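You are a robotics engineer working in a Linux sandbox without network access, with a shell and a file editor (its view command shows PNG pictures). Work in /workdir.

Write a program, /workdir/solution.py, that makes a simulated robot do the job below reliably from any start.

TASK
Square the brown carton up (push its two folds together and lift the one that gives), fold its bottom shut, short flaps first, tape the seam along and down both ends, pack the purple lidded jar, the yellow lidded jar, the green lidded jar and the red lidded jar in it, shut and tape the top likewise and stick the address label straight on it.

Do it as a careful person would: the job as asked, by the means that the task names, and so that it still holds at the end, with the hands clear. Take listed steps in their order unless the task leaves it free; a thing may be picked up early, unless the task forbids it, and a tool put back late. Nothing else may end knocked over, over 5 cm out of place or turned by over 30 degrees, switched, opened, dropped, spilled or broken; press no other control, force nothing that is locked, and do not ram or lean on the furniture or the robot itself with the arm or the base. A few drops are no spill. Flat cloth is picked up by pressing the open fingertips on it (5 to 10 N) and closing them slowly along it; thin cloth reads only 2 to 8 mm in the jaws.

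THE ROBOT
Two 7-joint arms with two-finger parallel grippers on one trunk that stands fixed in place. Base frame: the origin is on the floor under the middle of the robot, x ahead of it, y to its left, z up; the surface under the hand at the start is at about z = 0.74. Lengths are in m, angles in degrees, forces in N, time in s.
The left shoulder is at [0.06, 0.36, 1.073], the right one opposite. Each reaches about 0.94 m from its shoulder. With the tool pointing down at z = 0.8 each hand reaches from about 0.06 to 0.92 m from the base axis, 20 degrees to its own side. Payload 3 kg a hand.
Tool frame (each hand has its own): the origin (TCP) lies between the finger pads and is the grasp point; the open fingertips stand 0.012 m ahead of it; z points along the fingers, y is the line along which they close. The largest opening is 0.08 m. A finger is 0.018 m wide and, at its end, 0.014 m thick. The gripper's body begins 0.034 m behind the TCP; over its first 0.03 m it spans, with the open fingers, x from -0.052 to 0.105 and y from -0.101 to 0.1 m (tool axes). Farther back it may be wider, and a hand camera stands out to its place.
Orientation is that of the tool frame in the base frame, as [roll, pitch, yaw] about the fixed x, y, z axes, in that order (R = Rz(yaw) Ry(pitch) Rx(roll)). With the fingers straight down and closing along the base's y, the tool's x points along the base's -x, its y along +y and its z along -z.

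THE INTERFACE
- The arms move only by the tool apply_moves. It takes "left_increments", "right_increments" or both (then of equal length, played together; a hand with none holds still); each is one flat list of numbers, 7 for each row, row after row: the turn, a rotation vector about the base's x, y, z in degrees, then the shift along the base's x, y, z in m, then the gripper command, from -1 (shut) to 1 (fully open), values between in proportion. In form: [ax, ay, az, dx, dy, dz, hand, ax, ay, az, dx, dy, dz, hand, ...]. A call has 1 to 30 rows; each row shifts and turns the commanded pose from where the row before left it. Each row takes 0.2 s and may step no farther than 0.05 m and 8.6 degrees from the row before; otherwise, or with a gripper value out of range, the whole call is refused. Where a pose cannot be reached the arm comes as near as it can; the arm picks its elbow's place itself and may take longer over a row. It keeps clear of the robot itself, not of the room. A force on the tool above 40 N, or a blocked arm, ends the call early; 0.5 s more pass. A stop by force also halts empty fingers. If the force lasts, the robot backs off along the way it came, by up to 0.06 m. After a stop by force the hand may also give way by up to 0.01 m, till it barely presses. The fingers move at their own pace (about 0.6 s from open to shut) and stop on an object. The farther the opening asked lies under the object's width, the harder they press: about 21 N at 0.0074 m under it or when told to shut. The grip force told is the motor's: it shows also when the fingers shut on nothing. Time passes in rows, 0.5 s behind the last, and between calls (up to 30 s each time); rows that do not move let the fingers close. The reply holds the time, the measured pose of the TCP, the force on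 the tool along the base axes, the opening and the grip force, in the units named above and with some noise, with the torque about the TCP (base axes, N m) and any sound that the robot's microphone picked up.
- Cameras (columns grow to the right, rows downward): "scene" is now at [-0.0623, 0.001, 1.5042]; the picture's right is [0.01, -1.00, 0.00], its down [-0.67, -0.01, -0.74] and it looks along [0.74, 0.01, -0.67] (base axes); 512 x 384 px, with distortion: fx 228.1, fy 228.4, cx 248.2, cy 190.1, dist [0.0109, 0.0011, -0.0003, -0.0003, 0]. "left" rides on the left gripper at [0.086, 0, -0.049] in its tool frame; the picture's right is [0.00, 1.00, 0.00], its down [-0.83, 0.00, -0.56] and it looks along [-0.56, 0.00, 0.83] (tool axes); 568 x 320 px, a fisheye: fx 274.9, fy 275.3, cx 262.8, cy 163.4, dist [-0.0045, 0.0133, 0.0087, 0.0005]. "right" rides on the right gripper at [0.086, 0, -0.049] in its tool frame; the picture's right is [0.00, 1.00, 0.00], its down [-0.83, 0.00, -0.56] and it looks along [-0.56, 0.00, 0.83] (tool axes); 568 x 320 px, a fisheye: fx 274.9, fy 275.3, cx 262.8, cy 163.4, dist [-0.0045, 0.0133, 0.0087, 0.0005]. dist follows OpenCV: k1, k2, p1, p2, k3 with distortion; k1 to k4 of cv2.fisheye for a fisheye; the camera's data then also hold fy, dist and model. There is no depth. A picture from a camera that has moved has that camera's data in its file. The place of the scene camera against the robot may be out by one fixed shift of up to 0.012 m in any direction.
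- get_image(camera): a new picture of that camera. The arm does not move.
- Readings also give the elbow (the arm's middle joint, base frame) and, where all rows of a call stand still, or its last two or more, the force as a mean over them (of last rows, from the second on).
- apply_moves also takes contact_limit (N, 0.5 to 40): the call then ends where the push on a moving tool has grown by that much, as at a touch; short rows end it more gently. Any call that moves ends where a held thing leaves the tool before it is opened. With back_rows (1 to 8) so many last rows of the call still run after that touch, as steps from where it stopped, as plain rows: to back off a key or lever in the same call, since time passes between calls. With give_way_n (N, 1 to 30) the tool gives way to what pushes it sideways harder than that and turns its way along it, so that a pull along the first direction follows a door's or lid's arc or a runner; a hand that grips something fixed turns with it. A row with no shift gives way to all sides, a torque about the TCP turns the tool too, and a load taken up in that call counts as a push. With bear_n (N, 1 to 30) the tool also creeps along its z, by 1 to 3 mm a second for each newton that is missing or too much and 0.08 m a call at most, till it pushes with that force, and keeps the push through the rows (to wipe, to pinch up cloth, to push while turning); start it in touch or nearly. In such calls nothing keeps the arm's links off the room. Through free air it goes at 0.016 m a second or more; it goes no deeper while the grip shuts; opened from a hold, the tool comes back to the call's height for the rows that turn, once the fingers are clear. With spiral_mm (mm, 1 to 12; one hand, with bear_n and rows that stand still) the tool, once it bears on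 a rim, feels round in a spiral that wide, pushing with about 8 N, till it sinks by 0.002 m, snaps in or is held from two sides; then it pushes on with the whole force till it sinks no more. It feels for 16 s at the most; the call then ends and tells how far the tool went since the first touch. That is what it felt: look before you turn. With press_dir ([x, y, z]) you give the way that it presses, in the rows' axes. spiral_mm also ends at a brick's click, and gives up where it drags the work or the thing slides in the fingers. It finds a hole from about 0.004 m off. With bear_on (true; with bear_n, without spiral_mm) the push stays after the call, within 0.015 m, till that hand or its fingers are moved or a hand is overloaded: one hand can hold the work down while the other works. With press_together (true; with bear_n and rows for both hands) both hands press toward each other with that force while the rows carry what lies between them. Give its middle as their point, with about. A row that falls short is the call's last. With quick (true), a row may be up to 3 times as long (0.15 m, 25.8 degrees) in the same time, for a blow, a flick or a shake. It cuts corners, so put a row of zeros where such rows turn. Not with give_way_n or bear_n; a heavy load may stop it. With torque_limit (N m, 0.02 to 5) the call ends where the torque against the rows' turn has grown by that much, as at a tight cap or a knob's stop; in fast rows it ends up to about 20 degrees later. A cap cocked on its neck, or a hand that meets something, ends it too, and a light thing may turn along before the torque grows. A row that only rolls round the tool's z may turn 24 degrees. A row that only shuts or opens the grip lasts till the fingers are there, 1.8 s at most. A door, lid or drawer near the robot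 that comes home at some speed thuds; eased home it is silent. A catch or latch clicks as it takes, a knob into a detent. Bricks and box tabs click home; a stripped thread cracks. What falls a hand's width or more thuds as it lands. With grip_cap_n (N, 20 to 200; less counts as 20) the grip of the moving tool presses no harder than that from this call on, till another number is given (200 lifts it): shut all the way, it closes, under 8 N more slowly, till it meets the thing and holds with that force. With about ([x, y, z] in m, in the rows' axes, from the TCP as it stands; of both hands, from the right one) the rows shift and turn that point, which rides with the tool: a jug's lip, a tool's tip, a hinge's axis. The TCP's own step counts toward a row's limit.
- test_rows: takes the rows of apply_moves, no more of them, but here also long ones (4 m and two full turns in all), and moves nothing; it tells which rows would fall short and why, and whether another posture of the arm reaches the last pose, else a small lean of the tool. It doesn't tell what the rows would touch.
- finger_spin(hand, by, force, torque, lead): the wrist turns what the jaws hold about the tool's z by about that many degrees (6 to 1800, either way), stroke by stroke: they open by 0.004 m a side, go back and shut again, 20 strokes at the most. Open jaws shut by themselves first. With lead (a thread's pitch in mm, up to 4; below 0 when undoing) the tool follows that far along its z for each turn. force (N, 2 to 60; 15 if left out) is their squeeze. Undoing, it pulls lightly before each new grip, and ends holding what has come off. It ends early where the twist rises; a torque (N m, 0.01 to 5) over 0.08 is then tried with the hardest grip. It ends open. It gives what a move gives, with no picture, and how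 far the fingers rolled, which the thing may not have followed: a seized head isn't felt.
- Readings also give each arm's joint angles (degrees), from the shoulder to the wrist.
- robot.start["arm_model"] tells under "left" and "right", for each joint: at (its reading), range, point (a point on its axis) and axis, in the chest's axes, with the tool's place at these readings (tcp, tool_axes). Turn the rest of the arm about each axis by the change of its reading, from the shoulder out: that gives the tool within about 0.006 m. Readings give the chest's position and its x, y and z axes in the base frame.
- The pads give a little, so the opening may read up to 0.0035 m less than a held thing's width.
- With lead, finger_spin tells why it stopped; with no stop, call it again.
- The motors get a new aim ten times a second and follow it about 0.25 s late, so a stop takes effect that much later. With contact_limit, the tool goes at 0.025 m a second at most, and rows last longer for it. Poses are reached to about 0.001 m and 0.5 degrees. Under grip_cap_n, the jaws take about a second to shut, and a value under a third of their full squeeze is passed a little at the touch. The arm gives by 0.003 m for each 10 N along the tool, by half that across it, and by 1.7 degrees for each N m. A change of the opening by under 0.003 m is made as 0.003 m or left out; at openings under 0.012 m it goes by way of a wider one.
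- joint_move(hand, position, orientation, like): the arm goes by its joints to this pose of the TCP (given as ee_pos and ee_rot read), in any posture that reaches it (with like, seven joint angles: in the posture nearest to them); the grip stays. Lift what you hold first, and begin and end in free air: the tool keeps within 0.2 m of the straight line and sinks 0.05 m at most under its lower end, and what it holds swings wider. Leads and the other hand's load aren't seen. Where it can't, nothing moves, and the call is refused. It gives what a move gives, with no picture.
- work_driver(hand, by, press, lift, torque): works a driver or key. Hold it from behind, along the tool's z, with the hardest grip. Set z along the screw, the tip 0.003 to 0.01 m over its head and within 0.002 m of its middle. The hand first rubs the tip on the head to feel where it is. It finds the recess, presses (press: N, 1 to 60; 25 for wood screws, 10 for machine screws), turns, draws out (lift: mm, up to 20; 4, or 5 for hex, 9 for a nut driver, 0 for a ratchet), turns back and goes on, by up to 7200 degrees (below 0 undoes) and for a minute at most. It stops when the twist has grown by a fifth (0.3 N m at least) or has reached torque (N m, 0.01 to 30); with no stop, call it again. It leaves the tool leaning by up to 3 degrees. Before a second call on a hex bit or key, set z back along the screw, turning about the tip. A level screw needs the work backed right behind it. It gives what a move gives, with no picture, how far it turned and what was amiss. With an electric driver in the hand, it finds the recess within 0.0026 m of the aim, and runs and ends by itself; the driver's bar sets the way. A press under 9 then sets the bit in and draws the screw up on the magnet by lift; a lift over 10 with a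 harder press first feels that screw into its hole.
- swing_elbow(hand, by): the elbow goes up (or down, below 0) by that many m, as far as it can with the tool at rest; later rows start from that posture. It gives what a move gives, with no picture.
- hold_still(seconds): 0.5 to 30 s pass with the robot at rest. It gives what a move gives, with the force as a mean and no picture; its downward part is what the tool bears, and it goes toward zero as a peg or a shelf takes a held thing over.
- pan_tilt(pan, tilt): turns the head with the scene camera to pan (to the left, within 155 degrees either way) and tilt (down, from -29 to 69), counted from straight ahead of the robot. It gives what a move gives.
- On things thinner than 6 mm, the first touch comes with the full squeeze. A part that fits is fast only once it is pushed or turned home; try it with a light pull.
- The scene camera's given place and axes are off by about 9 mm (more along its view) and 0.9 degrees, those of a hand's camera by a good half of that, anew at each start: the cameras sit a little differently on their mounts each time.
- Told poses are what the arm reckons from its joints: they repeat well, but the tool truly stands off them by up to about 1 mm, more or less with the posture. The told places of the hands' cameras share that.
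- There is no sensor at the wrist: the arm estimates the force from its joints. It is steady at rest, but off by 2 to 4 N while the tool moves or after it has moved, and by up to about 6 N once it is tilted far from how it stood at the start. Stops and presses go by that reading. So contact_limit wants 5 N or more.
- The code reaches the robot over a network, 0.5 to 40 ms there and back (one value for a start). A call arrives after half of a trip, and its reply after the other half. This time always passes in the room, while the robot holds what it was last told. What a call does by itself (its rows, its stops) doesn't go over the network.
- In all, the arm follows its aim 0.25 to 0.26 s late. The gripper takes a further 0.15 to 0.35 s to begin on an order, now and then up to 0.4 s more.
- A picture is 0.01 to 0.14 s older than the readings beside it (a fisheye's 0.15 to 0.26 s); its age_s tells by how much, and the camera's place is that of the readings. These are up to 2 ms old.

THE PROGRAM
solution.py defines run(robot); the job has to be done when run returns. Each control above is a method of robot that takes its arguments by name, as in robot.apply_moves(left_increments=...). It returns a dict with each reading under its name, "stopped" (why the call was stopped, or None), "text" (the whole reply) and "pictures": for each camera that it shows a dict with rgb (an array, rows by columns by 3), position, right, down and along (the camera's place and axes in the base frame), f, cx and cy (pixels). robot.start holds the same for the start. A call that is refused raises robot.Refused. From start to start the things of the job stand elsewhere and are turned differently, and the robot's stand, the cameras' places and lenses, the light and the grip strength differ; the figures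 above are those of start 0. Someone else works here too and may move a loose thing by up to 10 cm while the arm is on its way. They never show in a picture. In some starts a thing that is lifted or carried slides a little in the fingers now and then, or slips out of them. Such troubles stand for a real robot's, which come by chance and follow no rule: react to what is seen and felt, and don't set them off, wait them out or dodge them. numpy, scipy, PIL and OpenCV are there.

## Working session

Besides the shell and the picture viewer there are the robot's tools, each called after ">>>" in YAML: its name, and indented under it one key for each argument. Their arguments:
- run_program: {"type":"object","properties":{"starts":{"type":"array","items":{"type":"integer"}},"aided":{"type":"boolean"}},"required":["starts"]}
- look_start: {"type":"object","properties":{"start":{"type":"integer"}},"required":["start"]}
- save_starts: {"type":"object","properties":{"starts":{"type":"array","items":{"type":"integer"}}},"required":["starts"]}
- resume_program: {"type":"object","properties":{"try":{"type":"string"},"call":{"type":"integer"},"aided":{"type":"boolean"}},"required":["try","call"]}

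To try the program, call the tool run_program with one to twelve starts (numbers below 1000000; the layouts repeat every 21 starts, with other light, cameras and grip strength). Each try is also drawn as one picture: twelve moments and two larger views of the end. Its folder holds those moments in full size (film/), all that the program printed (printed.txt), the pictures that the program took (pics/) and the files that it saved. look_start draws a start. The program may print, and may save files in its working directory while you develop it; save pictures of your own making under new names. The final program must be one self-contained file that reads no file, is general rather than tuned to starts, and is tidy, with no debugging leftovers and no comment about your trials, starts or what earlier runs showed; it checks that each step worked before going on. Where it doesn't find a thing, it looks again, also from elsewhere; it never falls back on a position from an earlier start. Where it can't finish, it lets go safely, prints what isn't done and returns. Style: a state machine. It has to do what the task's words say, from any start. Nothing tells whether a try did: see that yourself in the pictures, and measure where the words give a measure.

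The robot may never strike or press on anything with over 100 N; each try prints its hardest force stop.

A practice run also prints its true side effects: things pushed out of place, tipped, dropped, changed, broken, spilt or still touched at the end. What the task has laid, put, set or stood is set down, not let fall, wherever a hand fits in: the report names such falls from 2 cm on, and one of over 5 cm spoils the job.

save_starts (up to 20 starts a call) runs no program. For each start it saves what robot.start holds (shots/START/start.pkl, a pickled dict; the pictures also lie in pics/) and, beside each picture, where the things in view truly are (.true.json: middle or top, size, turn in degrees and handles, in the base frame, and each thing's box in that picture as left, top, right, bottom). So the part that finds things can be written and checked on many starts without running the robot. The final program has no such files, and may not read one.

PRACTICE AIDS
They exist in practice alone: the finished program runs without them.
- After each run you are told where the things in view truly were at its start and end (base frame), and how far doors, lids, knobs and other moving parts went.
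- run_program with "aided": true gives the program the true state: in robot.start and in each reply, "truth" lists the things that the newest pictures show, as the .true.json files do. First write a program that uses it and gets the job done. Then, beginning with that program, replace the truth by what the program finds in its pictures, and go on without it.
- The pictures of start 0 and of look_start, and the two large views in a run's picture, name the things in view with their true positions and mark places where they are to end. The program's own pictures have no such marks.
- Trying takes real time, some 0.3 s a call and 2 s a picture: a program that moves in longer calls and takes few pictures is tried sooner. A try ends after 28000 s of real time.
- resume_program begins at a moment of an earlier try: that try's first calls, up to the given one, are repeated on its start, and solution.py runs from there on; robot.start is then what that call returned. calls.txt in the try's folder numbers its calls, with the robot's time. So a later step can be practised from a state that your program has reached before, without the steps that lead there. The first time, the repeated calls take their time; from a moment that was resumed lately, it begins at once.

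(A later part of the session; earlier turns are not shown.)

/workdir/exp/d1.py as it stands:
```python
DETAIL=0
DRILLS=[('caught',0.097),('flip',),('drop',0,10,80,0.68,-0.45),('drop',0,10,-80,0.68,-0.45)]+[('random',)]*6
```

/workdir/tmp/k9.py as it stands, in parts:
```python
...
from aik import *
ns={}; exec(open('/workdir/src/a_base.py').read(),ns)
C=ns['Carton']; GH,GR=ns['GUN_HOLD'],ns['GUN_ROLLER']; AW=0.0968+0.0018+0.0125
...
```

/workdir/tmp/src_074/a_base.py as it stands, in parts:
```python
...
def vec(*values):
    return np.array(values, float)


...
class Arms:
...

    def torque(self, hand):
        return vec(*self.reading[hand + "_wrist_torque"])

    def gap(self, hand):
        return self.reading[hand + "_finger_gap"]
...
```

```bash
cd /workdir && sed -n 460,909p src/c_job.py
```

```text
            views.extend(latest)
            return self.eyes.gun(latest) if len(views) < len(GUN_VIEWS) else self.eyes.gun(views, fallen=True)

        return self.scan("tape gun", finder, "right", GUN_VIEWS)

    @staticmethod
    def tipped(place, yaw, pitch, clearance):
        """The tool's pose over `place` that has the gun nose down by `pitch` and so far above the table."""
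        gun = rot(Z, yaw) @ rot(Y, pitch)
        return level(place, TABLE + clearance + (gun @ (GUN_HOLD - GUN_NOSE))[2]), gun @ rot(Y, -GUN_DROOP) @ DOWN

    def on_handle(self, gun):
        return self.tipped(gun.at(GUN_HOLD), gun.yaw, 0, 0)

    def nose_down(self, place, clearance):
        return self.tipped(place, self.carton.yaw - 90, 90, clearance)

    def tipping(self, place, yaw):
        """The path from lying to hanging, on which the gun stays close above the table."""
        return [self.tipped(place, between(yaw, self.carton.yaw - 90, share), 90 * share, 0.03)
                for share in np.linspace(0, 1, 9)]

    def gun_seated(self):
        return self.eyes.handle_seated(self.eyes.shoot("right")[0])

    def check_seat(self):
        if not self.gun_seated():
            raise Setback("the tape gun has slid in the fingers")

    def grasp_gun(self, name, hold, tool, width=HANDLE[1]):
        self.arms.go(right=(hold - 0.05 * tool[:, 2], tool))
        if not self.arms.go(right=(hold,), step=0.015, contact_limit=10):
            raise Setback("the fingers have met something above the handle")
        self.gun_astray = True
        self.grasp(name, "right", width)

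    def take_gun(self):
        arms = self.arms
        for _ in range(3):
            gun = self.find_gun()
            if gun.quarters or abs(gun.pitch) > 5:
                break
            hold, tool = self.on_handle(gun)
            arms.go(right=(hold - 0.14 * tool[:, 2], tool, opening(0.05)))
            gun = self.eyes.gun_again(self.eyes.shoot("right"), gun)
            if gun is not None:
                self.gun_home, self.jut = self.gun_home or gun, 0.0
                self.grasp_gun("tape gun", *self.on_handle(gun))
                arms.go(right=self.tipping(hold, gun.yaw))
                return "carry_gun"
        self.gun_astray = self.gun_home is not None
        raise Setback("the tape gun does not lie ready")

    def carry_gun(self):
        """Takes the hanging gun, just above the label feeder, round the carton's far corner."""
        arms, over_feeder = self.arms, FEEDER_TOP + 0.015 - TABLE
        arms.go(right=self.nose_down(arms.aim["right"][0], over_feeder))
        self.check_seat()
        arms.go(right=[self.nose_down(self.carton.at(AT_WALL + 0.055, v, 0), over_feeder) for v in (-0.15, -0.04)],
                step=0.03)
        return "tape_far_end"

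    def roller_at(self, u, z, tilt, twist=0.0):
        """The tool's pose that has the gun's roller there on the seam, its handle tilted toward +u."""
        carton = self.carton
        gun = frame(-carton.v, -(Z * cosd(tilt) + carton.u * sind(tilt)))
        return (carton.at(u, 0, z) + gun @ (GUN_HOLD - GUN_ROLLER - self.jut * X),
                gun @ rot(Y, -GUN_DROOP) @ DOWN @ rot(Z, twist))

    def roll(self, *places, step=0.005):
        self.arms.go(right=[self.roller_at(*place) for place in places], step=step, turn=3)

    def roll_on_lid(self, *places):
        """Rolls under a steady push; the hand's height then tells how far the gun has slid in the fingers."""
        arms, path = self.arms, [self.roller_at(u, ROLLER_RADIUS, tilt) for u, tilt in places]
        arms.bear_down("right", path, max(1.0, ROLLER_PUSH + GUN_WEIGHT + self.hanging), step=0.005, turn=3)
        rise = (arms.aim["right"][0] - path[-1][0])[2] / cosd(places[-1][1])
        if self.jut + rise < -0.025:
            raise Setback("the lid is not under the roller")
        self.jut += rise

    def tape_far_end(self):
        """Starts the tape on the far wall; twisting the handle in the jaws is what presses the roller on."""
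        arms = self.arms
        twist = max(6.0, 17 - 1.1 * (arms.reading["right_gripper_force"] - 21))
        arms.go(right=self.roller_at(AT_WALL + 0.012, -0.05, 5), step=0.02)
        for more in (0, 6):
            self.check_seat()
            self.roll((AT_WALL - 0.003, -0.05, 5), (AT_WALL - 0.003, -0.05, 5, twist + more))
            arms.sounds.clear()
            self.roll((AT_WALL - 0.003, -0.002, 5, twist + more + 7))
            if arms.heard("rip"):
                break
            self.roll((AT_WALL + 0.003, -0.002, 5), (AT_WALL + 0.003, -0.045, 5))
        else:
            raise Setback("the tape does not stick")
        self.roll((AT_WALL - 0.003, 0.016, 5), (AT_WALL - 0.005, 0.036, 5))
        self.check_seat()
        self.roll((0.088, 0.036, 3))
        self.jut, self.hanging = 0.036 - ROLLER_RADIUS, arms.force("right")[2]
        return "tape_seam"

    def tape_seam(self):
        """Halfway, the tape holds the flaps, and the left hand goes aside to hold the carton by its rim."""
        arms, carton = self.arms, self.carton
        carton.shut, carton.flaps = True, dict.fromkeys(FLAPS, 90.0)
        self.roll_on_lid(*[(0.088, 3)] * 12)
        self.roll_on_lid((0.02, 3))
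        tool = leaning(carton.v, 40)
        rim = carton.at(0.02, 0.055, 0) - tool @ vec(FINGER_HALF, 0, TIP)
        arms.go(left=arms.shifted("left", 0.02 * Z), step=0.01)
        arms.go(left=[arms.shifted("left", 0.05 * Z), (carton.at(-0.1, 0.12, 0.08), rot(Z, -45) @ arms.aim["left"][1]),
                      (rim + 0.05 * Z + 0.04 * carton.v, tool, opening(0.05)), (rim + 0.008 * Z,)])
        self.press_down("left", 22, 0.035)
        self.roll_on_lid((-0.02, -4), (-0.055, -14))
        self.roll_on_lid((-0.082, -23))
        return "tape_near_end"

    def tape_near_end(self):
        """Rolls down the near wall, pressing till the jaws just give, and breaks the tape off."""
        arms, carton = self.arms, self.carton
        depth, tilt = -0.008, -84
        self.roll((-0.094, 0.009, -28), (-0.106, 0.014, -42), (depth - AT_WALL, 0.008, -62),
                  (depth - AT_WALL, -0.008, tilt), step=0.008)
        gap, rest = arms.gap("right"), arms.force("right") @ carton.u
        for z in (-0.008, -0.019, -0.03, -0.041, -0.052):
            self.roll((depth - AT_WALL, z, tilt))
            while depth < 0.02 and arms.gap("right") < gap + 0.001:
                push = rest - arms.force("right") @ carton.u
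                if push > ROLLER_PUSH - 1:
                    break
                depth += 0.004 if push < 2 else 0.002
                self.roll((depth - AT_WALL, z, tilt))
        arms.sounds.clear()
        self.roll((-AT_WALL - 0.02, -0.052, -70), (-AT_WALL - 0.04, -0.03, -50), (-AT_WALL - 0.04, 0.07, -25),
                  step=0.012)
        if not arms.heard("snap"):
            raise Setback("the tape has not parted")
        over_lid = carton.lid[2] + 0.03 - TABLE
        arms.go(right=[self.nose_down(carton.at(u, v, 0), over_lid) for u, v in ((-0.03, -0.04), (0.01, -0.16))])
        arms.go(left=arms.shifted("left", 0.02 * Z), step=0.01)
        arms.go(left=(carton.at(0, 0.16, 0.14), leaning(carton.v, 10)))
        return "return_gun"

    def return_gun(self):
        """A gun that has slid in the fingers hangs too low to be laid down by its handle."""
        arms, home = self.arms, self.gun_home
        hold, _ = self.on_handle(home)
        if self.gun_seated() and arms.go(right=self.nose_down(arms.aim["right"][0], 0.03), contact_limit=6):
            arms.go(right=self.tipping(hold, home.yaw)[::-1])
            self.set_down(hold)
            arms.go(right=(hold + 0.08 * Z,))
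            return "seize_gun"
        start, here = self.trail()[0], arms.aim["right"][0]
        way = np.linspace(level(here, max(here[2], start[2])), start - 0.13 * X, 9)
        arms.go(right=[(place, tool) for place, (_, tool) in zip(way, self.tipping(hold, 0)[::-1])], step=0.015, turn=4)
        return "trail_gun"

    def trail(self):
        return [level(self.gun_home.at(GUN_TAIL) + ahead * X, TABLE + z) for ahead, z in TRAIL]

    def trail_gun(self):
        """Lays down a gun that hangs from its handle's end: the hand backs away, and the nose stays behind."""
        arms, (*path, end) = self.arms, self.trail()
        arms.go(right=[(place,) for place in (*path, end + 0.02 * Z)], step=0.01)
        self.set_down(end)
        arms.go(right=(end + 0.08 * Z,))
        return "seize_gun"

    def seize_gun(self):
        """Takes the gun up by its handle, however it lies, unless it lies where it was found."""
        arms, home = self.arms, self.gun_home
        self.gun = gun = self.find_gun()
        if gun.quarters == 0 and abs(gun.pitch) < 5 and gun.near(home, 0.025, 10):
            self.gun_astray = False
            return "take_stock"
        flip = gun.quarters == 2 and gun.near(home, 0.05, 20)
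        hold = gun.at(GUN_TAIL if flip else GUN_WAIST)
        gun.yaw = np.clip(gun.yaw, -122, 192)       # the closing jaws turn the gun by the rest

        def stretch(tool):
            return max(UPRIGHT_REACH, np.linalg.norm((hold - WRIST * tool[:, 2] - SHOULDER["right"])[:2]))

        tool = min((rot(Z, gun.yaw) @ rot(Y, max(0, gun.pitch) + lean) @ DOWN for lean in range(-16, 21, 4)),
                   key=stretch)
        arms.go(right=self.turning(between(hold, SHOULDER["right"], 0.15), OVERHEAD, 0, gun.yaw))
        arms.go(right=(hold - 0.12 * tool[:, 2], tool, opening(0.06)))
        self.grasp_gun("stray gun", level(hold, max(hold[2], TABLE + 0.02)), tool, HANDLE[1 + gun.quarters % 2])
        return "flip_gun" if flip else "bring_gun"

    @staticmethod
    def turning(place, z, yaw, last_yaw, lean=0.0):
        return [(level(place, z), rot(Z, turn) @ rot(Y, -lean) @ DOWN) for turn in np.linspace(yaw, last_yaw, 4)]

    def bring_gun(self):
        """Lowers the gun onto its place; one that stood on edge is tilted there, so that it sinks onto its plate."""
        arms, home, quarters = self.arms, self.gun_home, self.gun.quarters
        here, place = arms.aim["right"][0], home.at(GUN_WAIST)
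        height = max(here[2], OVERHEAD if self.carton.locate(here)[1] > -0.2 else 0.93)
        arms.go(right=[(level(between(here, SHOULDER["right"], 0.05), height),), (level(place, height),)], step=0.025)
        arms.go(right=self.turning(place, height, self.gun.yaw, home.yaw, GUN_DROOP), turn=5)
        tool, rest = arms.aim["right"][1], 0.0
        if quarters % 2:
            tool, rest = rot(heading(home.yaw), -35 * quarters) @ tool, 0.035 - 0.015 * quarters
        arms.go(right=(place + (rest + 0.09) * Z, tool), step=0.02)
        self.set_down(place + rest * Z)
        arms.go(right=arms.shifted("right", -0.1 * tool[:, 2]), step=0.01)
        return "seize_gun"

    def flip_gun(self):
        """Raises a gun that lies on its roll till it hangs, and turns it about, to lay it down on its other side."""
        arms, (start, *path) = self.arms, self.trail()
        arms.go(right=[(place,) for place in path[-3::-1]], step=0.015)
        arms.go(right=self.turning(between(start, path[0], 0.8), start[2], self.gun.yaw, 180), step=0.015)
        arms.go(right=[(None, rot(Y, 10) @ frame(-Z, X)), (start, rot(Y, -20) @ frame(-Z, X))], step=0.015, turn=4)
        return "trail_gun"

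    def check_tape(self):
        """The tape has to lie along the whole seam and down both end walls."""
        carton, eyes = self.carton, self.eyes
        shares = [eyes.taped(eyes.latest, carton, (carton.at(-0.09, 0, 0), carton.at(0.09, 0, 0)), Z)]
        self.arms.go(left=(carton.at(-0.14, 0.03, 0.1), leaning(-carton.u, 10)),
                     right=(carton.at(0.13, -0.03, 0.1), leaning(carton.u, -5)))
        views = eyes.shoot(*HANDS)
        for end in (-1, 1):
            u = end * (HALF_LENGTH + CARD / 2)
            shares.append(eyes.taped(views, carton, (carton.at(u, 0, -0.008), carton.at(u, 0, -0.042)), end * carton.u))
        self.taped = min(shares) > 0.9
        if self.taped:
            return "take_stock"
        self.hover(*HANDS)
        return "hold_shut"

    # ---- turning over

    def turn_over(self):
        """Clasps the long walls between both hands and rolls the carton onto its bottom."""
        arms, carton, goal = self.arms, self.carton, self.on_work_spot(upright=True)

        def clasp(height, place, roll, pitch, slack):
            """Both hands' poses; their fingertips grip only while they meet the wall nearly square."""
            across, poses = place.v, {}
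            reach = HALF_WIDTH + CARD / 2 + TIP * cosd(pitch) + FINGER_HALF * abs(sind(pitch)) + slack
            for hand in HANDS:
                outward = SIDE[hand] * across
                tool = rot(across, roll) @ frame(-outward * cosd(pitch) - Z * sind(pitch), -Z)
                poses[hand] = (level(place.lid, height) + reach * outward, tool)
            return poses

        def through(*stages, **options):
            arms.both(lambda h: [clasp(*stage)[h] for stage in stages], **options)

        low, high, squeeze = 0.846, 0.93, -0.006
        rest = TABLE + carton.lid[2] - low + 0.003
        for hand in HANDS:
            arms.move(hand, (carton.at(-0.03, SIDE[hand] * 0.2, 0.14), leaning(-carton.u, 0), OPEN))
            arms.swing(hand, *clasp(0.97, carton, 0, 30, 0.08)[hand], CLASP_POSTURE[hand])
        through((high, carton, 0, 20, 0.03), (low, carton, 0, 11, 0.012))
        through((low, carton, 0, 11, squeeze), step=0.004)
        through((low + 0.02, carton, 0, 11, squeeze), step=0.006)
        through((high, goal, 0, 8, squeeze), step=0.015, turn=3)
        through(*[(high, goal, roll, 8 - 16 * roll / 180, squeeze) for roll in range(5, 181, 5)], turn=5.1)
        through((rest + 0.015, goal, 180, -11, squeeze), step=0.015)
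        through((rest, goal, 180, -11, squeeze), step=0.004)
        through((rest, goal, 180, -11, 0.01), step=0.004)
        through((rest + 0.03, goal, 180, -30, 0.03), (rest + 0.16, goal, 180, -35, 0.1))
        self.carton, self.taped = goal, False
        for hand in HANDS:
            arms.swing(hand, goal.at(-0.03, SIDE[hand] * 0.2, 0.17), leaning(-goal.u, 0), PLAIN_POSTURE[hand])
        return "take_stock"

    # ---- packing

    def unpacked(self):
        return [colour for colour in JARS if colour not in self.packed]

    def find_jar(self, colour, finder):
        return self.scan(f"{colour} jar", lambda views: finder(views, colour, *JAR_AREA), "left", JAR_VIEWS)

    @staticmethod
    def on_lid(lid):
        """The hand tips forward where the jar is too far for it upright."""
        away = level(lid - SHOULDER["left"], 0)
        tip = math.degrees(math.asin(np.clip((np.linalg.norm(away) - UPRIGHT_REACH) / WRIST, 0, 0.6)))
        return lid + (TIP - JAR_PINCH) * Z, leaning(-unit(away), tip)

    def take_jar(self):
        arms, (colour, *others) = self.arms, self.unpacked()
        arms.go(right=RIGHT_ASIDE)
        try:
            lid = self.find_jar(colour, self.eyes.jar)
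        except Setback:
            return "raise_jar"
        neighbours = [self.eyes.jar(self.eyes.latest, other, *JAR_AREA) for other in others]
        for _ in range(3):
            hold, tool = self.on_lid(lid)
            arms.go(left=(hold + 0.06 * Z, tool, opening(0.068)))
            lid = self.eyes.jar(self.eyes.shoot("left"), colour, lid, 0.12)
            if lid is None:
                return "raise_jar"
            if np.linalg.norm(self.on_lid(lid)[0] - hold) < 0.012:
                break
        hold, tool = self.on_lid(lid)
        arms.go(left=(hold + 0.025 * Z, tool), step=0.015)
        if not arms.go(left=(hold,), step=0.005, contact_limit=8):
            raise Setback("the fingers have met something above the lid")
        self.jar_foot = tool.T @ (lid - JAR_HEIGHT * Z - hold)
        self.grasp(f"{colour} jar", "left", 2 * LID_RADIUS)
        self.carry_jar(hold, neighbours)
        return "put_jar"

    def packing_pose(self, u, v, foot):
        """The tool's pose that has the held jar's foot there; the camera keeps off the flap next to the jar's place."""
        tool = leaning(-np.sign(JAR_PLACES[self.unpacked()[0]][1]) * self.carton.v, 0)
        return level(self.carton.at(u, v, 0), foot) - tool @ self.jar_foot, tool

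    def carry_jar(self, hold, neighbours):
        """Brings the jar up to the carton's side; it stays low unless another jar is in its way."""
        goal = self.packing_pose(-0.02, 0.27, TABLE + 0.025)
        way = np.linspace(hold, goal[0], 20)
        if any(lid is None or np.linalg.norm((way - lid)[:, :2], axis=1).min() < 2 * LID_RADIUS + 0.012
               for lid in neighbours):
            self.arms.go(left=(hold + (JAR_HEIGHT + 0.025) * Z,), step=0.025)
            goal = self.packing_pose(-0.02, 0.27, BOARD_TOP + JAR_HEIGHT + 0.015)
        self.arms.go(left=goal, step=0.025)

    def put_jar(self):
        arms, carton, (u, v) = self.arms, self.carton, JAR_PLACES[self.unpacked()[0]]
        over_flap = carton.lid[2] + FLAP * cosd(carton.flaps["left"]) + 0.016
        place, _ = self.packing_pose(u, v, TABLE + 2 * CARD)
        arms.go(left=[self.packing_pose(*point) for point in
                      ((u, 0.21, over_flap), (u, 0.09, over_flap), (u, v, carton.lid[2] + 0.016))])
        if not arms.go(left=(place + 0.016 * Z,), step=0.005, contact_limit=12):
            raise Setback("the jar has met something on its way into the carton")
        self.set_down(place)
        arms.go(left=(place + 0.05 * Z,), step=0.01)
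        arms.go(left=[(level(place, 0.96),), (carton.at(-0.03, 0.06, 0.14), DOWN)])
        return "take_stock"

    def raise_jar(self):
        """Takes a jar that lies on its side by its lid."""
        arms, colour = self.arms, self.unpacked()[0]

        def on_jar(middle, yaw):
            turn = np.clip((yaw + 215) % 360 - 215, -200, 130)      # the closing jaws turn the jar by the rest
            return self.turning(middle - LID_HOLD * heading(yaw), middle[2] + 0.001, 0, turn, LID_LEAN)

        middle, yaw = self.find_jar(colour, self.eyes.fallen_jar)
        path = on_jar(middle, yaw)
        arms.go(left=[(place + 0.22 * Z, tool) for place, tool in path] + [(path[-1][0] + 0.12 * Z,)])
        seen = self.eyes.fallen_jar(self.eyes.shoot("left"), colour, middle, 0.08)
        if seen is None:
            raise Setback(f"the {colour} jar is no longer where it lay")
        hold, tool = on_jar(*seen)[-1]
        arms.go(left=(hold + 0.06 * Z, tool))
        if not arms.go(left=(hold,), step=0.005, contact_limit=8):
            raise Setback("the fingers have met something beside the fallen jar")
        self.grasp("fallen jar", "left", 2 * LID_RADIUS)
        return "stand_jar"

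    def stand_jar(self):
        """Stands the jar in front of the board, with the hand coming in from the side."""
        arms, place = self.arms, vec(self.edge + 0.065, 0.22, TABLE + JAR_HEIGHT / 2 + LID_HOLD)
        tool = frame(heading(-70) * cosd(LID_LEAN) - Z * sind(LID_LEAN), Z)
        arms.go(left=(level(arms.aim["left"][0], 0.92),), step=0.025)
        arms.swing("left", level(place, 0.92), tool, JAR_POSTURE)
        arms.go(left=(place + 0.015 * Z,), step=0.015)
        self.set_down(place)
        arms.go(left=[(place - 0.05 * tool[:, 2], tool, OPEN), (level(place - 0.05 * tool[:, 2], 0.95),)], step=0.015)
        arms.swing("left", vec(0.6, 0.25, 1.0), DOWN, PLAIN_POSTURE["left"])
        return "take_jar"

    # ---- labelling

    def fetch_label(self):
        """Pinches the label's overhanging end and peels it off the feeder."""
        arms = self.arms
        middle, yaw = self.scan("label", lambda views: self.eyes.label(views, *LABEL_AREA, 0, 40), "right", LABEL_VIEWS)
        ahead = heading(yaw)
        tool = frame(ahead * cosd(42) - Z * sind(42), -heading(yaw + 90))

        def tips(x, z):
            return middle + (x + LABEL_PINCH - LABEL_LENGTH / 2) * ahead + z * Z - TIP * tool[:, 2], tool

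        arms.go(left=(self.carton.at(0, 0.2, 0.14),), right=(vec(0.6, -0.33, 1.0), rot(Z, 90) @ DOWN, opening(0.03)))
        arms.swing("right", *tips(-0.06, 0.13), LABEL_POSTURE)
        arms.go(right=tips(-0.04, 0.07))
        seen = self.eyes.label(self.eyes.shoot("right"), middle, 0.012, yaw, 4)
        if seen is None:
            raise Setback("the label is no longer where it was")
        middle = seen[0]
        arms.go(right=tips(-0.035, 0), step=0.02)
        arms.go(right=tips(0, 0), step=0.008)
        arms.set_grip("right", opening(0.016))
        arms.go(right=[tips(0.002, 0.01), tips(0.006, 0.02)], step=0.005)
        arms.set_grip("right", SHUT)
        arms.go(right=[tips(*place) for place in ((0.01, 0.04), (0.015, 0.07), (0, 0.11), (-0.03, 0.15))], step=0.008)
        if arms.gap("right") < 0.0001:
            raise Setback("the label is not between the fingers")
        return "lay_label"

    def lay_label(self):
        """Touches the hanging end down and rolls the label onto the lid; the left hand keeps it there."""
        arms, carton = self.arms, self.carton
        tool = frame(carton.u * cosd(35) - Z * sind(35), -carton.v)
        end = LABEL_PLACE[0] + LABEL_LENGTH / 2

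        def tips(back, z):
            return carton.at(end - back, LABEL_PLACE[1], z) - TIP * tool[:, 2], tool

        arms.go(right=tips(0.068, 0.13))
        arms.go(right=[tips(*place) for place in ((0.068, 0.07), (0.082, 0.05), (0.092, 0.03), (0.0965, 0.017))],
                step=0.004)
        press = rot(carton.u, -12) @ frame(-Z, carton.u)
        arms.go(left=[(carton.at(0.06, 0.14, 0.08), press, SHUT), (carton.at(end, LABEL_PLACE[1], 0.05),),
                      (carton.at(end - 0.013, LABEL_PLACE[1], 0.018),)])
        self.press_down("left", 8, 0.015)
        arms.set_grip("right", opening(0.014))
        arms.go(right=[tips(0.105, 0.019), tips(0.12, 0.02), tips(0.15, 0.03)], step=0.003)
        arms.go(left=arms.shifted("left", 0.05 * Z), right=tips(0.2, 0.12))
        arms.go(left=[(carton.at(0.03, 0.14, 0.12),), (carton.at(-0.03, 0.2, 0.14), leaning(carton.v, 5), OPEN)])
        return "smooth_label"

    def smooth_label(self):
        arms, carton = self.arms, self.carton
        tool = leaning(-carton.u, 0)
        arms.swing("right", carton.at(-0.06, -0.05, 0.14), tool, PLAIN_POSTURE["right"])
        for gap in (0.004, 0.042):
            path = []
            for u in LABEL_PLACE[0] + np.linspace(1, -1, 7) * (LABEL_LENGTH / 2 - 0.008):
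                path += [(carton.at(u, LABEL_PLACE[1], z), tool, opening(gap)) for z in (0.018, 0.005, 0.005, 0.018)]
            arms.go(right=(carton.at(0, LABEL_PLACE[1], 0.04), tool, opening(gap)))
            arms.go(right=path, step=0.005)
        return "check_label"

    def check_label(self):
        carton = self.hover(*HANDS)
        seen = self.eyes.label(self.eyes.latest, carton.at(*LABEL_PLACE, 0), 0.04, carton.yaw, 40)
        if seen is None:
            raise Setback("the label is not on the lid")
        self.labelled = abs(seen[1] - carton.yaw) < 5
        return "stand_clear" if self.labelled else "give_up"

    def stand_clear(self):
        self.arms.both(lambda h: (vec(0.5, SIDE[h] * 0.3, OVERHEAD), DOWN, OPEN))
        return "done"


def run(robot):
    Job(robot).work()
```

```bash
cd /workdir && sed -n 1,300p src/b_see.py
```

```text
# ---------------------------------------------------------------- pictures


HUES = {"purple": (295, 25), "yellow": (54, 8), "green": (125, 30), "red": (4, 10)}     # middle and spread


class View:
    """A hand camera's picture; `mount` is the shift and the turn by which the camera sits off its told place."""

    def __init__(self, picture, mount):
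        self.rgb = np.ascontiguousarray(picture["rgb"])
        self.lens = np.array([[picture["f"], 0, picture["cx"]], [0, picture["fy"], picture["cy"]], [0, 0, 1]])
        self.bend = vec(*picture["dist"])
        axes = np.column_stack([picture[axis] for axis in ("right", "down", "along")])
        self.told = vec(*picture["position"]), Rotation.from_matrix(axes).as_matrix()
        self.remount(mount)

    def remount(self, mount):
        position, axes = self.told
        self.eye = position + axes @ mount[:3]
        self.axes = axes @ Rotation.from_rotvec(mount[3:]).as_matrix()

    def px(self, points):
        seen = (points - self.eye) @ self.axes
        aside = np.hypot(seen[..., 0], seen[..., 1]) + 1e-9
        angle = np.arctan2(aside, seen[..., 2])
        scale = angle * np.polyval([*self.bend[::-1], 1], np.minimum(angle, 1.4) ** 2) / aside
        return seen[..., :2] * scale[..., None] * np.diag(self.lens)[:2] + self.lens[:2, 2]

    def on(self, pixels, z):
        """Where the rays through these pixels meet the level z."""
        plain = cv2.fisheye.undistortPoints(np.reshape(pixels, (-1, 1, 2)).astype(float), self.lens, self.bend)
        rays = np.column_stack([plain[:, 0], np.ones(len(plain))]) @ self.axes.T
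        return self.eye + rays * (z - self.eye[2]) / rays[:, 2:]

    def sample(self, image, points, outside=0.0):
        return pick(image, self.px(points), outside)

    def shows(self, points):
        pixels = self.px(points)
        return ((pixels > 4) & (pixels < vec(*self.rgb.shape[1::-1]) - 5)).all(axis=-1)

    def ridges(self):
        """The picture's edges, thinned, as their clearness times the cosine and sine of twice their normal's angle."""
        lab = blurred(cv2.cvtColor(self.rgb.astype(np.float32) / 255, cv2.COLOR_RGB2Lab), 0.8)
        across, down = (cv2.Scharr(lab, -1, *order) / 32 for order in ((1, 0), (0, 1)))
        double = blurred(np.dstack([(across ** 2 - down ** 2).sum(axis=2), 2 * (across * down).sum(axis=2)]), 0.7)
        power, angle = cv2.cartToPolar(double[..., 0], double[..., 1])
        normal = np.dstack([np.cos(angle / 2), np.sin(angle / 2)])
        pixels = np.dstack(np.meshgrid(*map(np.arange, power.shape[::-1])))
        crest = (power >= pick(power, pixels + normal)) & (power > pick(power, pixels - normal))
        return double * (crest / (power + max(1.5, 4 * np.median(power))))[..., None]

    @functools.lru_cache(8)
    def edges(self, width):
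        spread = blurred(self.ridges, width) * (width * math.sqrt(2 * math.pi))
        return spread / np.maximum(1, np.linalg.norm(spread, axis=2, keepdims=True))

    @functools.lru_cache(8)
    def tint(self, colour):
        """How much each pixel is of this colour, from 0 to 1."""
        smooth = blurred(self.rgb.astype(np.float32) / 255, 1.0)
        hue, saturation, brightness = cv2.split(cv2.cvtColor(smooth, cv2.COLOR_RGB2HSV))
        if colour == "white":
            return np.clip(3 - saturation / 0.1, 0, 1) * (brightness > 0.5)
        middle, spread = HUES[colour]
        return np.exp(-0.5 * (((hue - middle + 180) % 360 - 180) / spread) ** 2) * np.clip(saturation / 0.12 - 1, 0, 1)

    def project(self, dashes):
        """The middles of short pieces of edge in the picture, and their normals."""
        ends = self.px(dashes)
        along = ends[..., 1, :] - ends[..., 0, :]
        along /= np.linalg.norm(along, axis=-1, keepdims=True) + 1e-9
        return ends.mean(axis=-2), along[..., ::-1] * (-1, 1)

    def support(self, pixels, normals, width):
        """How clearly the picture has edges with these normals at these pixels, from -1 to 1."""
        found, x, y = pick(self.edges(width), pixels), normals[..., 0], normals[..., 1]
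        return found[..., 0] * (x * x - y * y) + found[..., 1] * 2 * x * y


def pick(image, pixels, outside=0.0):
    table = np.reshape(pixels, (-1, pixels.shape[-2], 2)).astype(np.float32)
    values = cv2.remap(image, table, None, cv2.INTER_LINEAR, borderValue=(outside,) * 4)
    return values.reshape(pixels.shape[:-1] + image.shape[2:])


def blurred(image, width):
    return cv2.GaussianBlur(image, (0, 0), width)


def grid(corner, far_corner, pitch, z):
    x, y = (np.arange(a, b, pitch) for a, b in zip(corner, far_corner))
    return np.stack(np.broadcast_arrays(x[:, None], y[None, :], z), axis=-1)


def grain_matches(views, spots, reach):
    """Pairs of pixels that show the same spot of the table's grain, with how sharply each pair is fixed."""
    half, plans, matches = 14, [], []
    for view in views:
        grey = np.log(view.rgb.astype(np.float32).sum(axis=2) + 10)
        plan = view.sample(grey, spots, np.nan)
        plan[np.linalg.norm(spots - view.eye, axis=2) > 0.55] = np.nan
        plans.append(blurred(plan, 0.8) - cv2.blur(np.nan_to_num(plan), (11, 11)))
    wide, pitch = half + reach, spots[1, 0, 0] - spots[0, 0, 0]
    for a, b in itertools.combinations(range(len(views)), 2):
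        for i, j in itertools.product(*(range(wide, size - wide, half) for size in spots.shape[:2])):
            patch = plans[a][i - half:i + half, j - half:j + half]
            around = plans[b][i - wide:i + wide, j - wide:j + wide]
            if np.isnan(patch).any() or np.isnan(around).any():
                continue
            likeness = cv2.matchTemplate(around, patch, cv2.TM_CCOEFF_NORMED)
            m, n = np.unravel_index(likeness[1:-1, 1:-1].argmax(), (2 * reach - 1,) * 2)
            peak = likeness[m:m + 3, n:n + 3].astype(float)
            slope = vec(peak[2, 1] - peak[0, 1], peak[1, 2] - peak[1, 0]) / 2
            mixed = (peak[2, 0] + peak[0, 2] - peak[0, 0] - peak[2, 2]) / 4
            curve = np.array([[2 * peak[1, 1] - peak[0, 1] - peak[2, 1], mixed],
                              [mixed, 2 * peak[1, 1] - peak[1, 0] - peak[1, 2]]])
            sharpness, ways = np.linalg.eigh(curve)
            if peak[1, 1] < 0.6 or peak[1, 1] < peak.max() or sharpness[0] <= 0:
                continue
            shift = vec(m, n) + 1 - reach + np.linalg.solve(curve + 0.005 * np.eye(2), slope)
            weight = (ways * np.sqrt(np.maximum(sharpness - 0.02, 0))).T
            matches.append((a, b, views[a].px(spots[i, j]), views[b].px(spots[i, j] + pitch * vec(*shift, 0)), weight))
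    return [np.array(column) for column in zip(*matches)]


def find_mount(views, spots):
    """The camera's mount that makes its pictures of the table agree, and the misfits that remain."""
    mount = np.zeros(6)
    for reach, tolerances in ((12, (0.002, 0.0008, 0.0003)), (4, (0.0002,))):
        matches = grain_matches(views, spots, reach)
        if not matches:
            raise Setback("the table's grain does not show")
        first, second, here, there, weights = matches

        def misfit(trial):
            apart = np.zeros((len(weights), 3))
            for k, view in enumerate(views):
                view.remount(trial)
                for which, pixels, sign in ((first == k, here, 1), (second == k, there, -1)):
                    if which.any():
                        apart[which] += sign * view.on(pixels[which], TABLE)
            return np.einsum("nij,nj->ni", weights, apart[:, :2]).ravel()

        for tolerance in tolerances:
            mount = least_squares(misfit, mount, loss="cauchy", f_scale=tolerance, x_scale=[1, 1, 1, 3, 3, 3]).x
        errors = np.abs(misfit(mount)).reshape(-1, 2).max(axis=1)
    return mount, errors


# ---------------------------------------------------------------- shapes


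def dashed(corners, pitch=0.01):
    """Short pieces of edge along a line through the corners."""
    pieces = []
    for a, b in zip(corners, corners[1:]):
        count = max(1, round(float(np.linalg.norm(b - a)) / pitch + 0.01))
        shares = (np.arange(count)[:, None] + vec(0.4, 0.6)) / count
        pieces.append(a + shares[..., None] * (b - a))
    return np.concatenate(pieces)


def ring(middle, radius, count):
    angles = (np.arange(count)[:, None] + vec(0.4, 0.6)) * 2 * math.pi / count
    return middle + radius * np.stack([np.cos(angles), np.sin(angles), 0 * angles], axis=-1)


def oblong(half_x, half_y, z, pitch=0.01):
    return dashed([vec(i * half_x, j * half_y, z) for i, j in ((1, 1), (-1, 1), (-1, -1), (1, -1), (1, 1))], pitch)


class Shape:
    """A thing's edges; they depend on its x, y and yaw and on further values, each known to within its `leeway`."""
    leeway = (0.02, 0.02, 10)

    def __init__(self, outline=None, colour=None, spots=None):
        self.outline, self.colour, self.spots = outline, colour, spots

    def dashes(self, values):
        return self.outline @ rot(Z, values[2]).T + level(values, 0)

    def unhidden(self, values, view):
        return np.ones(len(self.outline), bool)

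    def visible(self, values, view):
        return view.shows(self.dashes(values)[:, 0]) & self.unhidden(values, view)

    def coloured(self, values, views, shifts=np.zeros((1, 3))):
        """How well the thing's colour shows where it should, from 0 to 1."""
        if self.colour is None:
            return np.ones(len(shifts))
        spots = self.spots @ rot(Z, values[2]).T + level(values, 0) + shifts[:, None]
        return np.max([view.sample(view.tint(self.colour), spots).mean(axis=1) for view in views], axis=0)

    def score(self, values, views):
        dashes = self.dashes(values)
        found = np.concatenate([view.support(*view.project(dashes), 1.2)[self.visible(values, view)] for view in views])
        least = 0.8 * max(self.unhidden(values, view).sum() for view in views)
        return found.sum() / max(len(found), least) * min(1.0, 1.5 * self.coloured(values, views)[0])

    def search(self, values, views, reach, swing, pitch=0.004, turn=2.0, width=4.0):
        """The best of a lattice of places and headings around `values`."""
        steps = np.arange(-round(reach / pitch), round(reach / pitch) + 1) * pitch
        shifts = vec(*[(x, y, 0) for x in steps for y in steps])
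        masks = [np.flatnonzero(self.unhidden(values, view)) for view in views]
        thin = 1 + sum(map(len, masks)) // 250
        best, best_values = -np.inf, None
        for more in np.arange(-round(swing / turn), round(swing / turn) + 1) * turn:
            trial = np.array(values, float)
            trial[2] += more
            dashes = self.dashes(trial)
            total = sum(view.support(*view.project(dashes[mask[::thin]] + shifts[:, None, None]), width).sum(axis=1)
                        for view, mask in zip(views, masks)) * self.coloured(trial, views, shifts)
            if total.max() > best:
                trial[:2] += shifts[total.argmax(), :2]
                best, best_values = total.max(), trial
        return best_values

    def sweep(self, values, views, index, choices, trust=1.0):
        """The best of these choices for one value, judged by the edges that it moves; `trust` favours small changes."""
        step = np.eye(len(values))[index]
        moved = np.abs(self.dashes(values + step) - self.dashes(values)).max(axis=(1, 2)) > 5e-4

        def merit(trial):
            dashes = self.dashes(trial)[moved]
            found = np.concatenate([view.support(*view.project(dashes), 2.5)[self.visible(trial, view)[moved]]
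                                    for view in views])
            weight = trust if abs(trial[index] - values[index]) < 15 else 1.0
            return max(0.1, (found - 0.15).sum()) * weight * self.coloured(trial, views)[0] ** 2

        return max((values + step * (choice - values[index]) for choice in choices), key=merit)

    def settle(self, values, views, windows=(4, 3, 2.2, 1.6, 1.2, 1.0, 1.0)):
        """Draws the shape onto the nearest edges in the pictures."""
        start, leeway = np.array(values, float), vec(*self.leeway)
        values, offsets = start.copy(), np.arange(-10, 10.1, 0.5)
        for window in windows:
            masks = [self.visible(values, view) for view in views]
            nudged = np.array([self.dashes(values + 0.01 * step) for step in [0 * leeway, *np.diag(leeway)]])
            slopes, profiles = [], []
            for view, mask in zip(views, masks):
                if mask.any():
                    pixels, normals = view.project(nudged[:, mask])
                    slopes.append(((pixels[1:] - pixels[0]) * normals[0]).sum(axis=2).T / 0.01)
                    across = pixels[0, :, None] + offsets[:, None] * normals[0, :, None]
                    profiles.append(np.maximum(0, view.support(across, normals[0, :, None], 0.8)) ** 2)
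            if not slopes:
                break
            slopes, profiles, change = np.concatenate(slopes), np.concatenate(profiles), 0 * leeway
            for _ in range(4):
                near = profiles * np.exp(-0.5 * ((offsets - (slopes @ change)[:, None]) / window) ** 2)
                mass = near.sum(axis=1) + 1e-9
                weighed = slopes.T * mass / (mass + 1)
                change = np.linalg.solve(weighed @ slopes + 30 * np.eye(len(leeway)),
                                         weighed @ (near @ offsets / mass) + 30 * (start - values) / leeway)
            values += change * leeway
        return values


class Cardboard(Shape):
    """The carton's twelve plates."""
    LENGTH, WIDTH = 0.19, 0.14

    def tube(self, corner, upper, lower):
        """Middles, axes and half sizes of the plates; x runs along the long walls and z along the tube."""
        side, plates = heading(corner), []
        walls = ((side * self.WIDTH / 2, Y), (-side * self.WIDTH / 2, -Y),
                 (-X * self.LENGTH / 2, heading(corner + 90)), (X * self.LENGTH / 2, heading(corner - 90)))
        for k, (middle, outward) in enumerate(walls):
            middle, along = middle + outward * CARD / 2, vec(-outward[1], outward[0], 0)
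            length, inset = (self.LENGTH, 0.0) if k < 2 else (self.WIDTH, CARD)
            plates.append((middle, (along, Z, outward), (length / 2, WALL / 2, CARD / 2)))
            for end, angle in ((Z, upper[k]), (-Z, lower)):
                way, normal = cosd(angle) * end - sind(angle) * outward, cosd(angle) * outward + sind(angle) * end
                plates.append((middle + (WALL / 2 - inset) * end + FLAP / 2 * way, (along, way, normal),
                               (length / 2 - CARD, FLAP / 2, CARD / 2)))
        return [np.array(part) for part in zip(*plates)]

    def locate(self, start, views, least):
        """Looks near `start` first, and farther off unless the carton is plainly there."""
        found = []
        for lattice in ((0.024, 8), (0.15, 39, 0.006, 3.0, 6.0)):
            values = self.unfold(self.settle(self.search(start, views, *lattice), views), views)
            found.append((self.score(values, views), values))
            note("card", values, found[-1][0])
            if found[-1][0] > least and np.linalg.norm((values - start)[:2]) < 0.02 and abs(values[2] - start[2]) < 7:
                break
        score, values = max(found, key=lambda pair: pair[0])
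        return values if score > least else None

    def dashes(self, values):
        middles, axes, halves = self.plates(values)
        if self.outline is None:
            self.outline = [np.concatenate([oblong(x, y, z, 0.014), oblong(x, y, -z, 0.014)]) for x, y, z in halves]
        return np.concatenate([own @ turn + middle for own, turn, middle in zip(self.outline, axes, middles)])
```

```bash
cd /workdir && sed -n 300,564p src/b_see.py
```

```text
        return np.concatenate([own @ turn + middle for own, turn, middle in zip(self.outline, axes, middles)])

    def unhidden(self, values, view):
        points = self.dashes(values).mean(axis=1)
        middles, axes, halves = self.plates(values)
        eye = np.einsum("pij,pj->pi", axes, view.eye - middles)[:, None]
        rays = np.einsum("pij,nj->pni", axes, points - view.eye) + 1e-12
        faces = (np.array([halves, -halves])[:, :, None] * vec(0.99, 0.99, 0.9) - eye) / rays
        enters, leaves = faces.min(axis=0).max(axis=2), faces.max(axis=0).min(axis=2)
        return ~((enters < leaves) & (enters < 0.998)).any(axis=0)


class FlatShape(Cardboard):
    """Values: x, y, yaw and the angle by which the carton has opened."""
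    leeway = (0.02, 0.02, 10, 10)

    def unfold(self, values, views):
        return self.settle(self.sweep(values, views, 3, range(1, 120, 2)), views)

    def plates(self, values):
        middles, axes, halves = self.tube(values[3], (0, 0, 0, 0), 0)
        turn = np.array([-Y, Z, -X]) @ rot(Z, values[2]).T
        return (middles + heading(values[3]) * self.WIDTH / 2) @ turn + level(values, TABLE + CARD), axes @ turn, halves


class StandingShape(Cardboard):
    """Values: x, y, yaw, skew and the angles of the upper flaps."""
    leeway = (0.02, 0.02, 10, 5, 30, 30, 30, 30)

    def __init__(self, upright):
        super().__init__()
        self.upright = upright

    def unfold(self, values, views):
        """The long flaps' angles, and the short ones' unless the long ones hold them down."""
        for index in range(4, 8):
            if index >= 6 and min(values[4:6]) > FOLDED:
                values[index] = 88
            else:
                values = self.sweep(values, views, index, range(-100, 71, 2), 1.6)
        return self.settle(values, views)

    def plates(self, values):
        middles, axes, halves = self.tube(90 + values[3], values[4:], 90 if self.upright else 0)
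        turn = rot(Z, values[2]).T
        height = TABLE + WALL / 2 + (CARD / 2 if self.upright else FLAP)
        return middles @ turn + level(values, height), axes @ turn, halves


class TapedShape(StandingShape):
    """The flaps are shut, and the tape hides the seam."""
    leeway = (0.02, 0.02, 10, 5, 0.01, 0.01, 0.01, 0.01)

    def unfold(self, values, views):
        return values

    def unhidden(self, values, view):
        aside = (self.dashes(values).mean(axis=1) - level(values, 0)) @ heading(values[2] + 90)
        return super().unhidden(values, view) & (np.abs(aside) > 0.01)


def lid_shape(colour, top):
    return Shape(ring(top * Z, LID_RADIUS, 24), colour, ring(top * Z, 0.6 * LID_RADIUS, 8)[:, 0])


class FallenJarShape(Shape):
    """The jar on its side; its yaw is the heading of its foot."""

    def __init__(self, colour):
        axis, turn = (TABLE + LID_RADIUS) * Z, rot(Y, 90)
        rims = [ring(end * Z, radius, 24) @ turn.T
                for end, radius in ((-0.032, 0.025), (-0.021, 0.026), (0.031, 0.021))]
        sides = [dashed([vec(-0.032, y, 0), vec(0.026, y, 0)], 0.006) for y in (-0.026, 0.026)]
        band = ring(-0.027 * Z, LID_RADIUS, 16)[:, 0] @ turn.T
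        super().__init__(np.concatenate([*(rim[rim[:, 0, 2] > 0.004] for rim in rims), *sides]) + axis,
                         colour, band[band[:, 2] > 0.012] + axis)

    def fit(self, views, guess, reach):
        """The score and the values of the best fit; the glass may lie to either side of the lid."""
        rough = self.search(level(guess, 0), views, reach, 180, 0.007, 20.0, 6.0)
        fits = [self.settle(self.search(start, views, 0.012, 20, 0.003, 4.0, 2.5), views)
                for start in (rough, rough - 0.054 * heading(rough[2]) + 180 * Z)]
        return max(((self.score(values, views), values) for values in fits), key=lambda pair: pair[0])


def label_shape(z):
    return Shape(oblong(LABEL_LENGTH / 2, LABEL_WIDTH / 2, z), "white", oblong(0.048, 0.03, z, 0.03)[:, 0])


def redness(points, views):
    seen = [view.sample(view.tint("red"), points, np.nan) for view in views]
    return np.nansum(seen, axis=0) / np.maximum(np.isfinite(seen).sum(axis=0), min(2, len(views)))


class GunShape(Shape):
    """Values: the x, y and yaw of the handle's middle, its height, and the gun's pitch and roll."""

    def __init__(self, fallen):
        rims = [ring(level(middle, z), radius, count) for z in (0.025, -0.026) for middle, radius, count in
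                ((GUN_ROLL, ROLL_RADIUS, 32), (GUN_ROLL, 0.037, 24), (GUN_ROLLER, 0.0115, 10))]
        handle = [oblong(*HANDLE[:2] / 2 - 0.001, z, 0.007) for z in (0.015, -0.015)]
        super().__init__(np.concatenate([*rims, *handle, dashed(GUN_PLATE)]), "red", np.linspace(-X, X, 6) * 0.05)
        self.leeway = (0.02, 0.02, 10, 0.02, 10, 20) if fallen else (0.02, 0.02, 10, 1e-5, 0.01, 0.01)
        self.rests = list(itertools.product(range(-24, 57, 8), range(0, 360, 90))) if fallen else [(0, 0)]

    @staticmethod
    def gun(values):
        return Gun(level(values, values[3]), values[2], *values[4:])

    def dashes(self, values):
        gun = self.gun(values)
        return self.outline @ gun.turn.T + gun.handle

    def coloured(self, values, views, shifts=np.zeros((1, 3))):
        gun = self.gun(values)
        return redness(self.spots @ gun.turn.T + gun.handle + shifts[:, None], views).mean(axis=1)

    def unhidden(self, values, view):
        gun, inward = self.gun(values), np.cross(np.diff(GUN_PLATE, axis=0), Z)
        to_eye = np.outer(np.arange(0.004, 0.12, 0.003), unit(view.eye - gun.handle) @ gun.turn)
        sight = self.outline.mean(axis=1)[:, None] + to_eye
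        in_handle = (np.abs(sight) < HANDLE / 2 - 0.0015).all(axis=2)
        in_roll = np.linalg.norm((sight - GUN_ROLL)[..., :2], axis=2) < ROLL_RADIUS - 0.001
        in_roll &= np.abs(sight[..., 2]) < 0.025
        in_plate = (sight @ inward.T > (GUN_PLATE[1:] * inward).sum(axis=1)).all(axis=2)
        in_plate &= np.abs(sight[..., 2] + 0.028) < 0.0016
        return ~(in_roll | in_handle | in_plate).any(axis=1)

    def trials(self, views):
        """Every way for the gun to rest on the table that has red where its handle is, and its support by edges."""
        for pitch, roll in self.rests:
            z = TABLE + 0.001 - self.dashes(vec(0, 0, 0, 0, pitch, roll))[..., 2].min()
            spots = grid((0.42, -0.72), (1.05, 0.15), 0.008, z)
            places = spots[redness(spots, views) > 0.5] * (1, 1, 0)
            for yaw in range(0, 360, 8) if len(places) else ():
                values = vec(0, 0, yaw, z, pitch, roll)
                colour = self.coloured(values, views, places)
                reddest = np.argsort(-colour)[:12]
                if colour.max() > 0.55:
                    dashes = self.dashes(values) + places[reddest, None, None]
                    values[:2] = places[reddest[0], :2]
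                    merit = colour[reddest] * sum(
                        view.support(*view.project(dashes[:, self.unhidden(values, view)][:, ::2]), 4.0).sum(axis=1)
                        for view in views)
                    values[:2] = places[reddest[merit.argmax()], :2]
                    yield merit.max(), values

    def locate(self, starts, views, least):
        settled = [self.settle(self.settle(values, views, (6, 5, 4, 3)), views) for values in starts]
        score, values = max(((self.score(values, views), values) for values in settled),
                            key=lambda pair: pair[0], default=(0, None))
        note("gun", values, score)
        return self.gun(values) if score > least else None


class Eyes:
    """Finds the things in the hand cameras' pictures; each finder returns None where it sees none."""

    def __init__(self, arms):
        self.arms = arms
        self.mount = {h: np.zeros(6) for h in HANDS}
        self.latest = []

    def shoot(self, *hands):
        self.arms.wait(0.5)
        self.latest = [View(self.arms.call("get_image", camera=h)["pictures"][h], self.mount[h]) for h in hands]
        return self.latest

    def calibrate(self, hand, views):
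        """Learns from views of the table how the camera truly sits."""
        middle = np.mean([view.eye[1] for view in views])
        self.mount[hand], errors = find_mount(views, grid((0.55, middle - 0.3), (0.95, middle + 0.3), 0.0015, TABLE))
        return np.sum(errors < 0.0003) > 200

    @staticmethod
    def table_edge(views):
        spots = grid((0.45, -0.5), (0.7, 0.5), 0.001, TABLE)[:, ::10]
        steps = 0
        for view in views:
            lab = view.sample(cv2.cvtColor(view.rgb.astype(np.float32) / 255, cv2.COLOR_RGB2Lab), spots, np.nan)
            steps += np.nansum(np.minimum(np.linalg.norm(lab[4:] - lab[:-4], axis=2), 20), axis=1)
        return float(spots[2 + np.argmax(steps), 0, 0])

    @staticmethod
    def flat(views, guess):
        shape, start = FlatShape(), vec(*guess.middle[:2], guess.yaw, guess.angle)
        values = shape.locate(start, views, 0.3)
        return None if values is None else Flat(values, values[2], values[3])

    @staticmethod
    def carton(views, guess):
        shape = (TapedShape if guess.shut else StandingShape)(guess.upright)
        start = vec(*guess.lid[:2], guess.yaw, guess.skew, *(guess.flaps[flap] for flap in FLAPS))
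        values = shape.locate(start, views, 0.3)
        if values is None:
            return None
        return Carton(values, values[2], guess.upright, values[3], dict(zip(FLAPS, values[4:])), guess.shut)

    @staticmethod
    def taped(views, carton, strip, facing):
        """The share of a line on the carton that lies under tape, which is redder than the card beside it."""
        lines, leads = np.linspace(*strip, 16) + vec(-0.05, -0.008, 0.008, 0.05)[:, None, None] * carton.v, []
        for view in views:
            if (view.eye - strip[0]) @ facing > 0.03:
                warmth = np.log((view.rgb[..., 0] + 5.0) / (view.rgb[..., 2] + 5.0)).astype(np.float32)
                rows = view.sample(blurred(warmth, 1.5), lines)
                leads.append(rows[1:3].min(axis=0) - rows[[0, 3]].mean(axis=0))
        note("tape", 0, np.max(leads, axis=0))
        return np.mean(np.max(leads, axis=0) > 0.2)

    @staticmethod
    def jar(views, colour, guess, reach, floors=(BOARD_TOP, TABLE)):
        """The middle of a standing jar's lid."""
        found = []
        for top in np.add(floors, JAR_HEIGHT):
            shape = lid_shape(colour, top)
            values = shape.settle(shape.search(level(guess, 0), views, reach, 0), views)
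            found.append((shape.score(values, views), top, values))
        score, top, values = max(found, key=lambda item: item[:2])
        note("jar", values, [f[0] for f in found], shape.coloured(values, views))
        if score < 0.35 or score < 0.6 and score < FallenJarShape(colour).fit(views, values, 0.06)[0]:
            return None
        return level(values, top)

    @staticmethod
    def fallen_jar(views, colour, guess, reach):
        """The middle of a jar that lies on its side, and the heading of its foot."""
        score, values = FallenJarShape(colour).fit(views, guess, reach)
        note("fallen", values, score)
        return (level(values, TABLE + LID_RADIUS), values[2]) if score > 0.35 else None

    def in_carton(self, views, colour, carton):
        """Whether the jar stands in the carton; one camera at least can see it there."""
        lids = (self.jar([view], colour, carton.lid, 0.08, (TABLE + 2 * CARD,)) for view in views)
        return any(lid is not None and carton.contains(lid) for lid in lids)

    @staticmethod
    def gun(views, fallen=False):
        """One view shows a gun that lies on its plate; it takes several to tell how else it may have fallen."""
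        shape = GunShape(fallen)
        likeliest = sorted(shape.trials(views), key=lambda trial: -trial[0])[:8]
        return shape.locate([values for _, values in likeliest], views, 0.3 if fallen else 0.45)

    @staticmethod
    def gun_again(views, gun):
        return GunShape(False).locate([vec(*gun.handle[:2], gun.yaw, gun.handle[2], 0, 0)], views, 0.35)

    @staticmethod
    def handle_seated(view):
        """A gun that sits right in the fingers has its handle close before the lens."""
        covered = (view.rgb.max(axis=2) < 50) | (view.tint("red") > 0.5)
        note("seat", 0, [covered.mean(), np.mean(view.rgb.max(axis=2) < 50)])
        return covered.mean() > 0.35

    @staticmethod
    def label(views, guess, reach, yaw, swing):
        """The middle and the heading of a label that lies level with `guess`."""
        shape = label_shape(guess[2])
        values = shape.settle(shape.search(vec(*guess[:2], yaw), views, reach, swing, turn=4.0), views)
        note("label", values, shape.score(values, views), shape.coloured(values, views))
        return (level(values, guess[2]), values[2]) if shape.score(values, views) > 0.45 else None


def note(*a):
    pass
```

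```bash
cd /workdir && python3 - <<'E'
p='src/a_base.py'
s=open(p).read()
old='''    def torque(self, hand):
        return vec(*self.reading[hand + "_wrist_torque"])

'''
assert old in s
open(p,'w').write(s.replace(old,''))
E
grep -n "\.torque(" src/*.py exp/s*.py exp/d1.py; python3 tools/build.py final && wc -l solution.py && grep -n "note\|truth\|open(\|print(" solution.py; awk 'length>120' solution.py | wc -l; python3 -c "import solution" && cp -r src tmp/src_079 && cat tools/sum.sh && ls runs | tail -3
```

```text
1764 solution.py
921:                print(f"Setback in {self.state}: {trouble}")
973:        print("Not done: " + "; ".join(step for step, done in steps.items() if not done))
0
#!/bin/bash
# summary of the last N runs
for R in $(ls -d /workdir/runs/* | tail -${1:-1}); do echo "## $R  last: $(grep '^==' $R/log.txt | tail -1)"; grep -B${2:-1} "SETBACK\|STOP\|Error\|REFUSED" $R/log.txt | cut -c1-${3:-230}; done
078_start59
078_start60
078_start61
```

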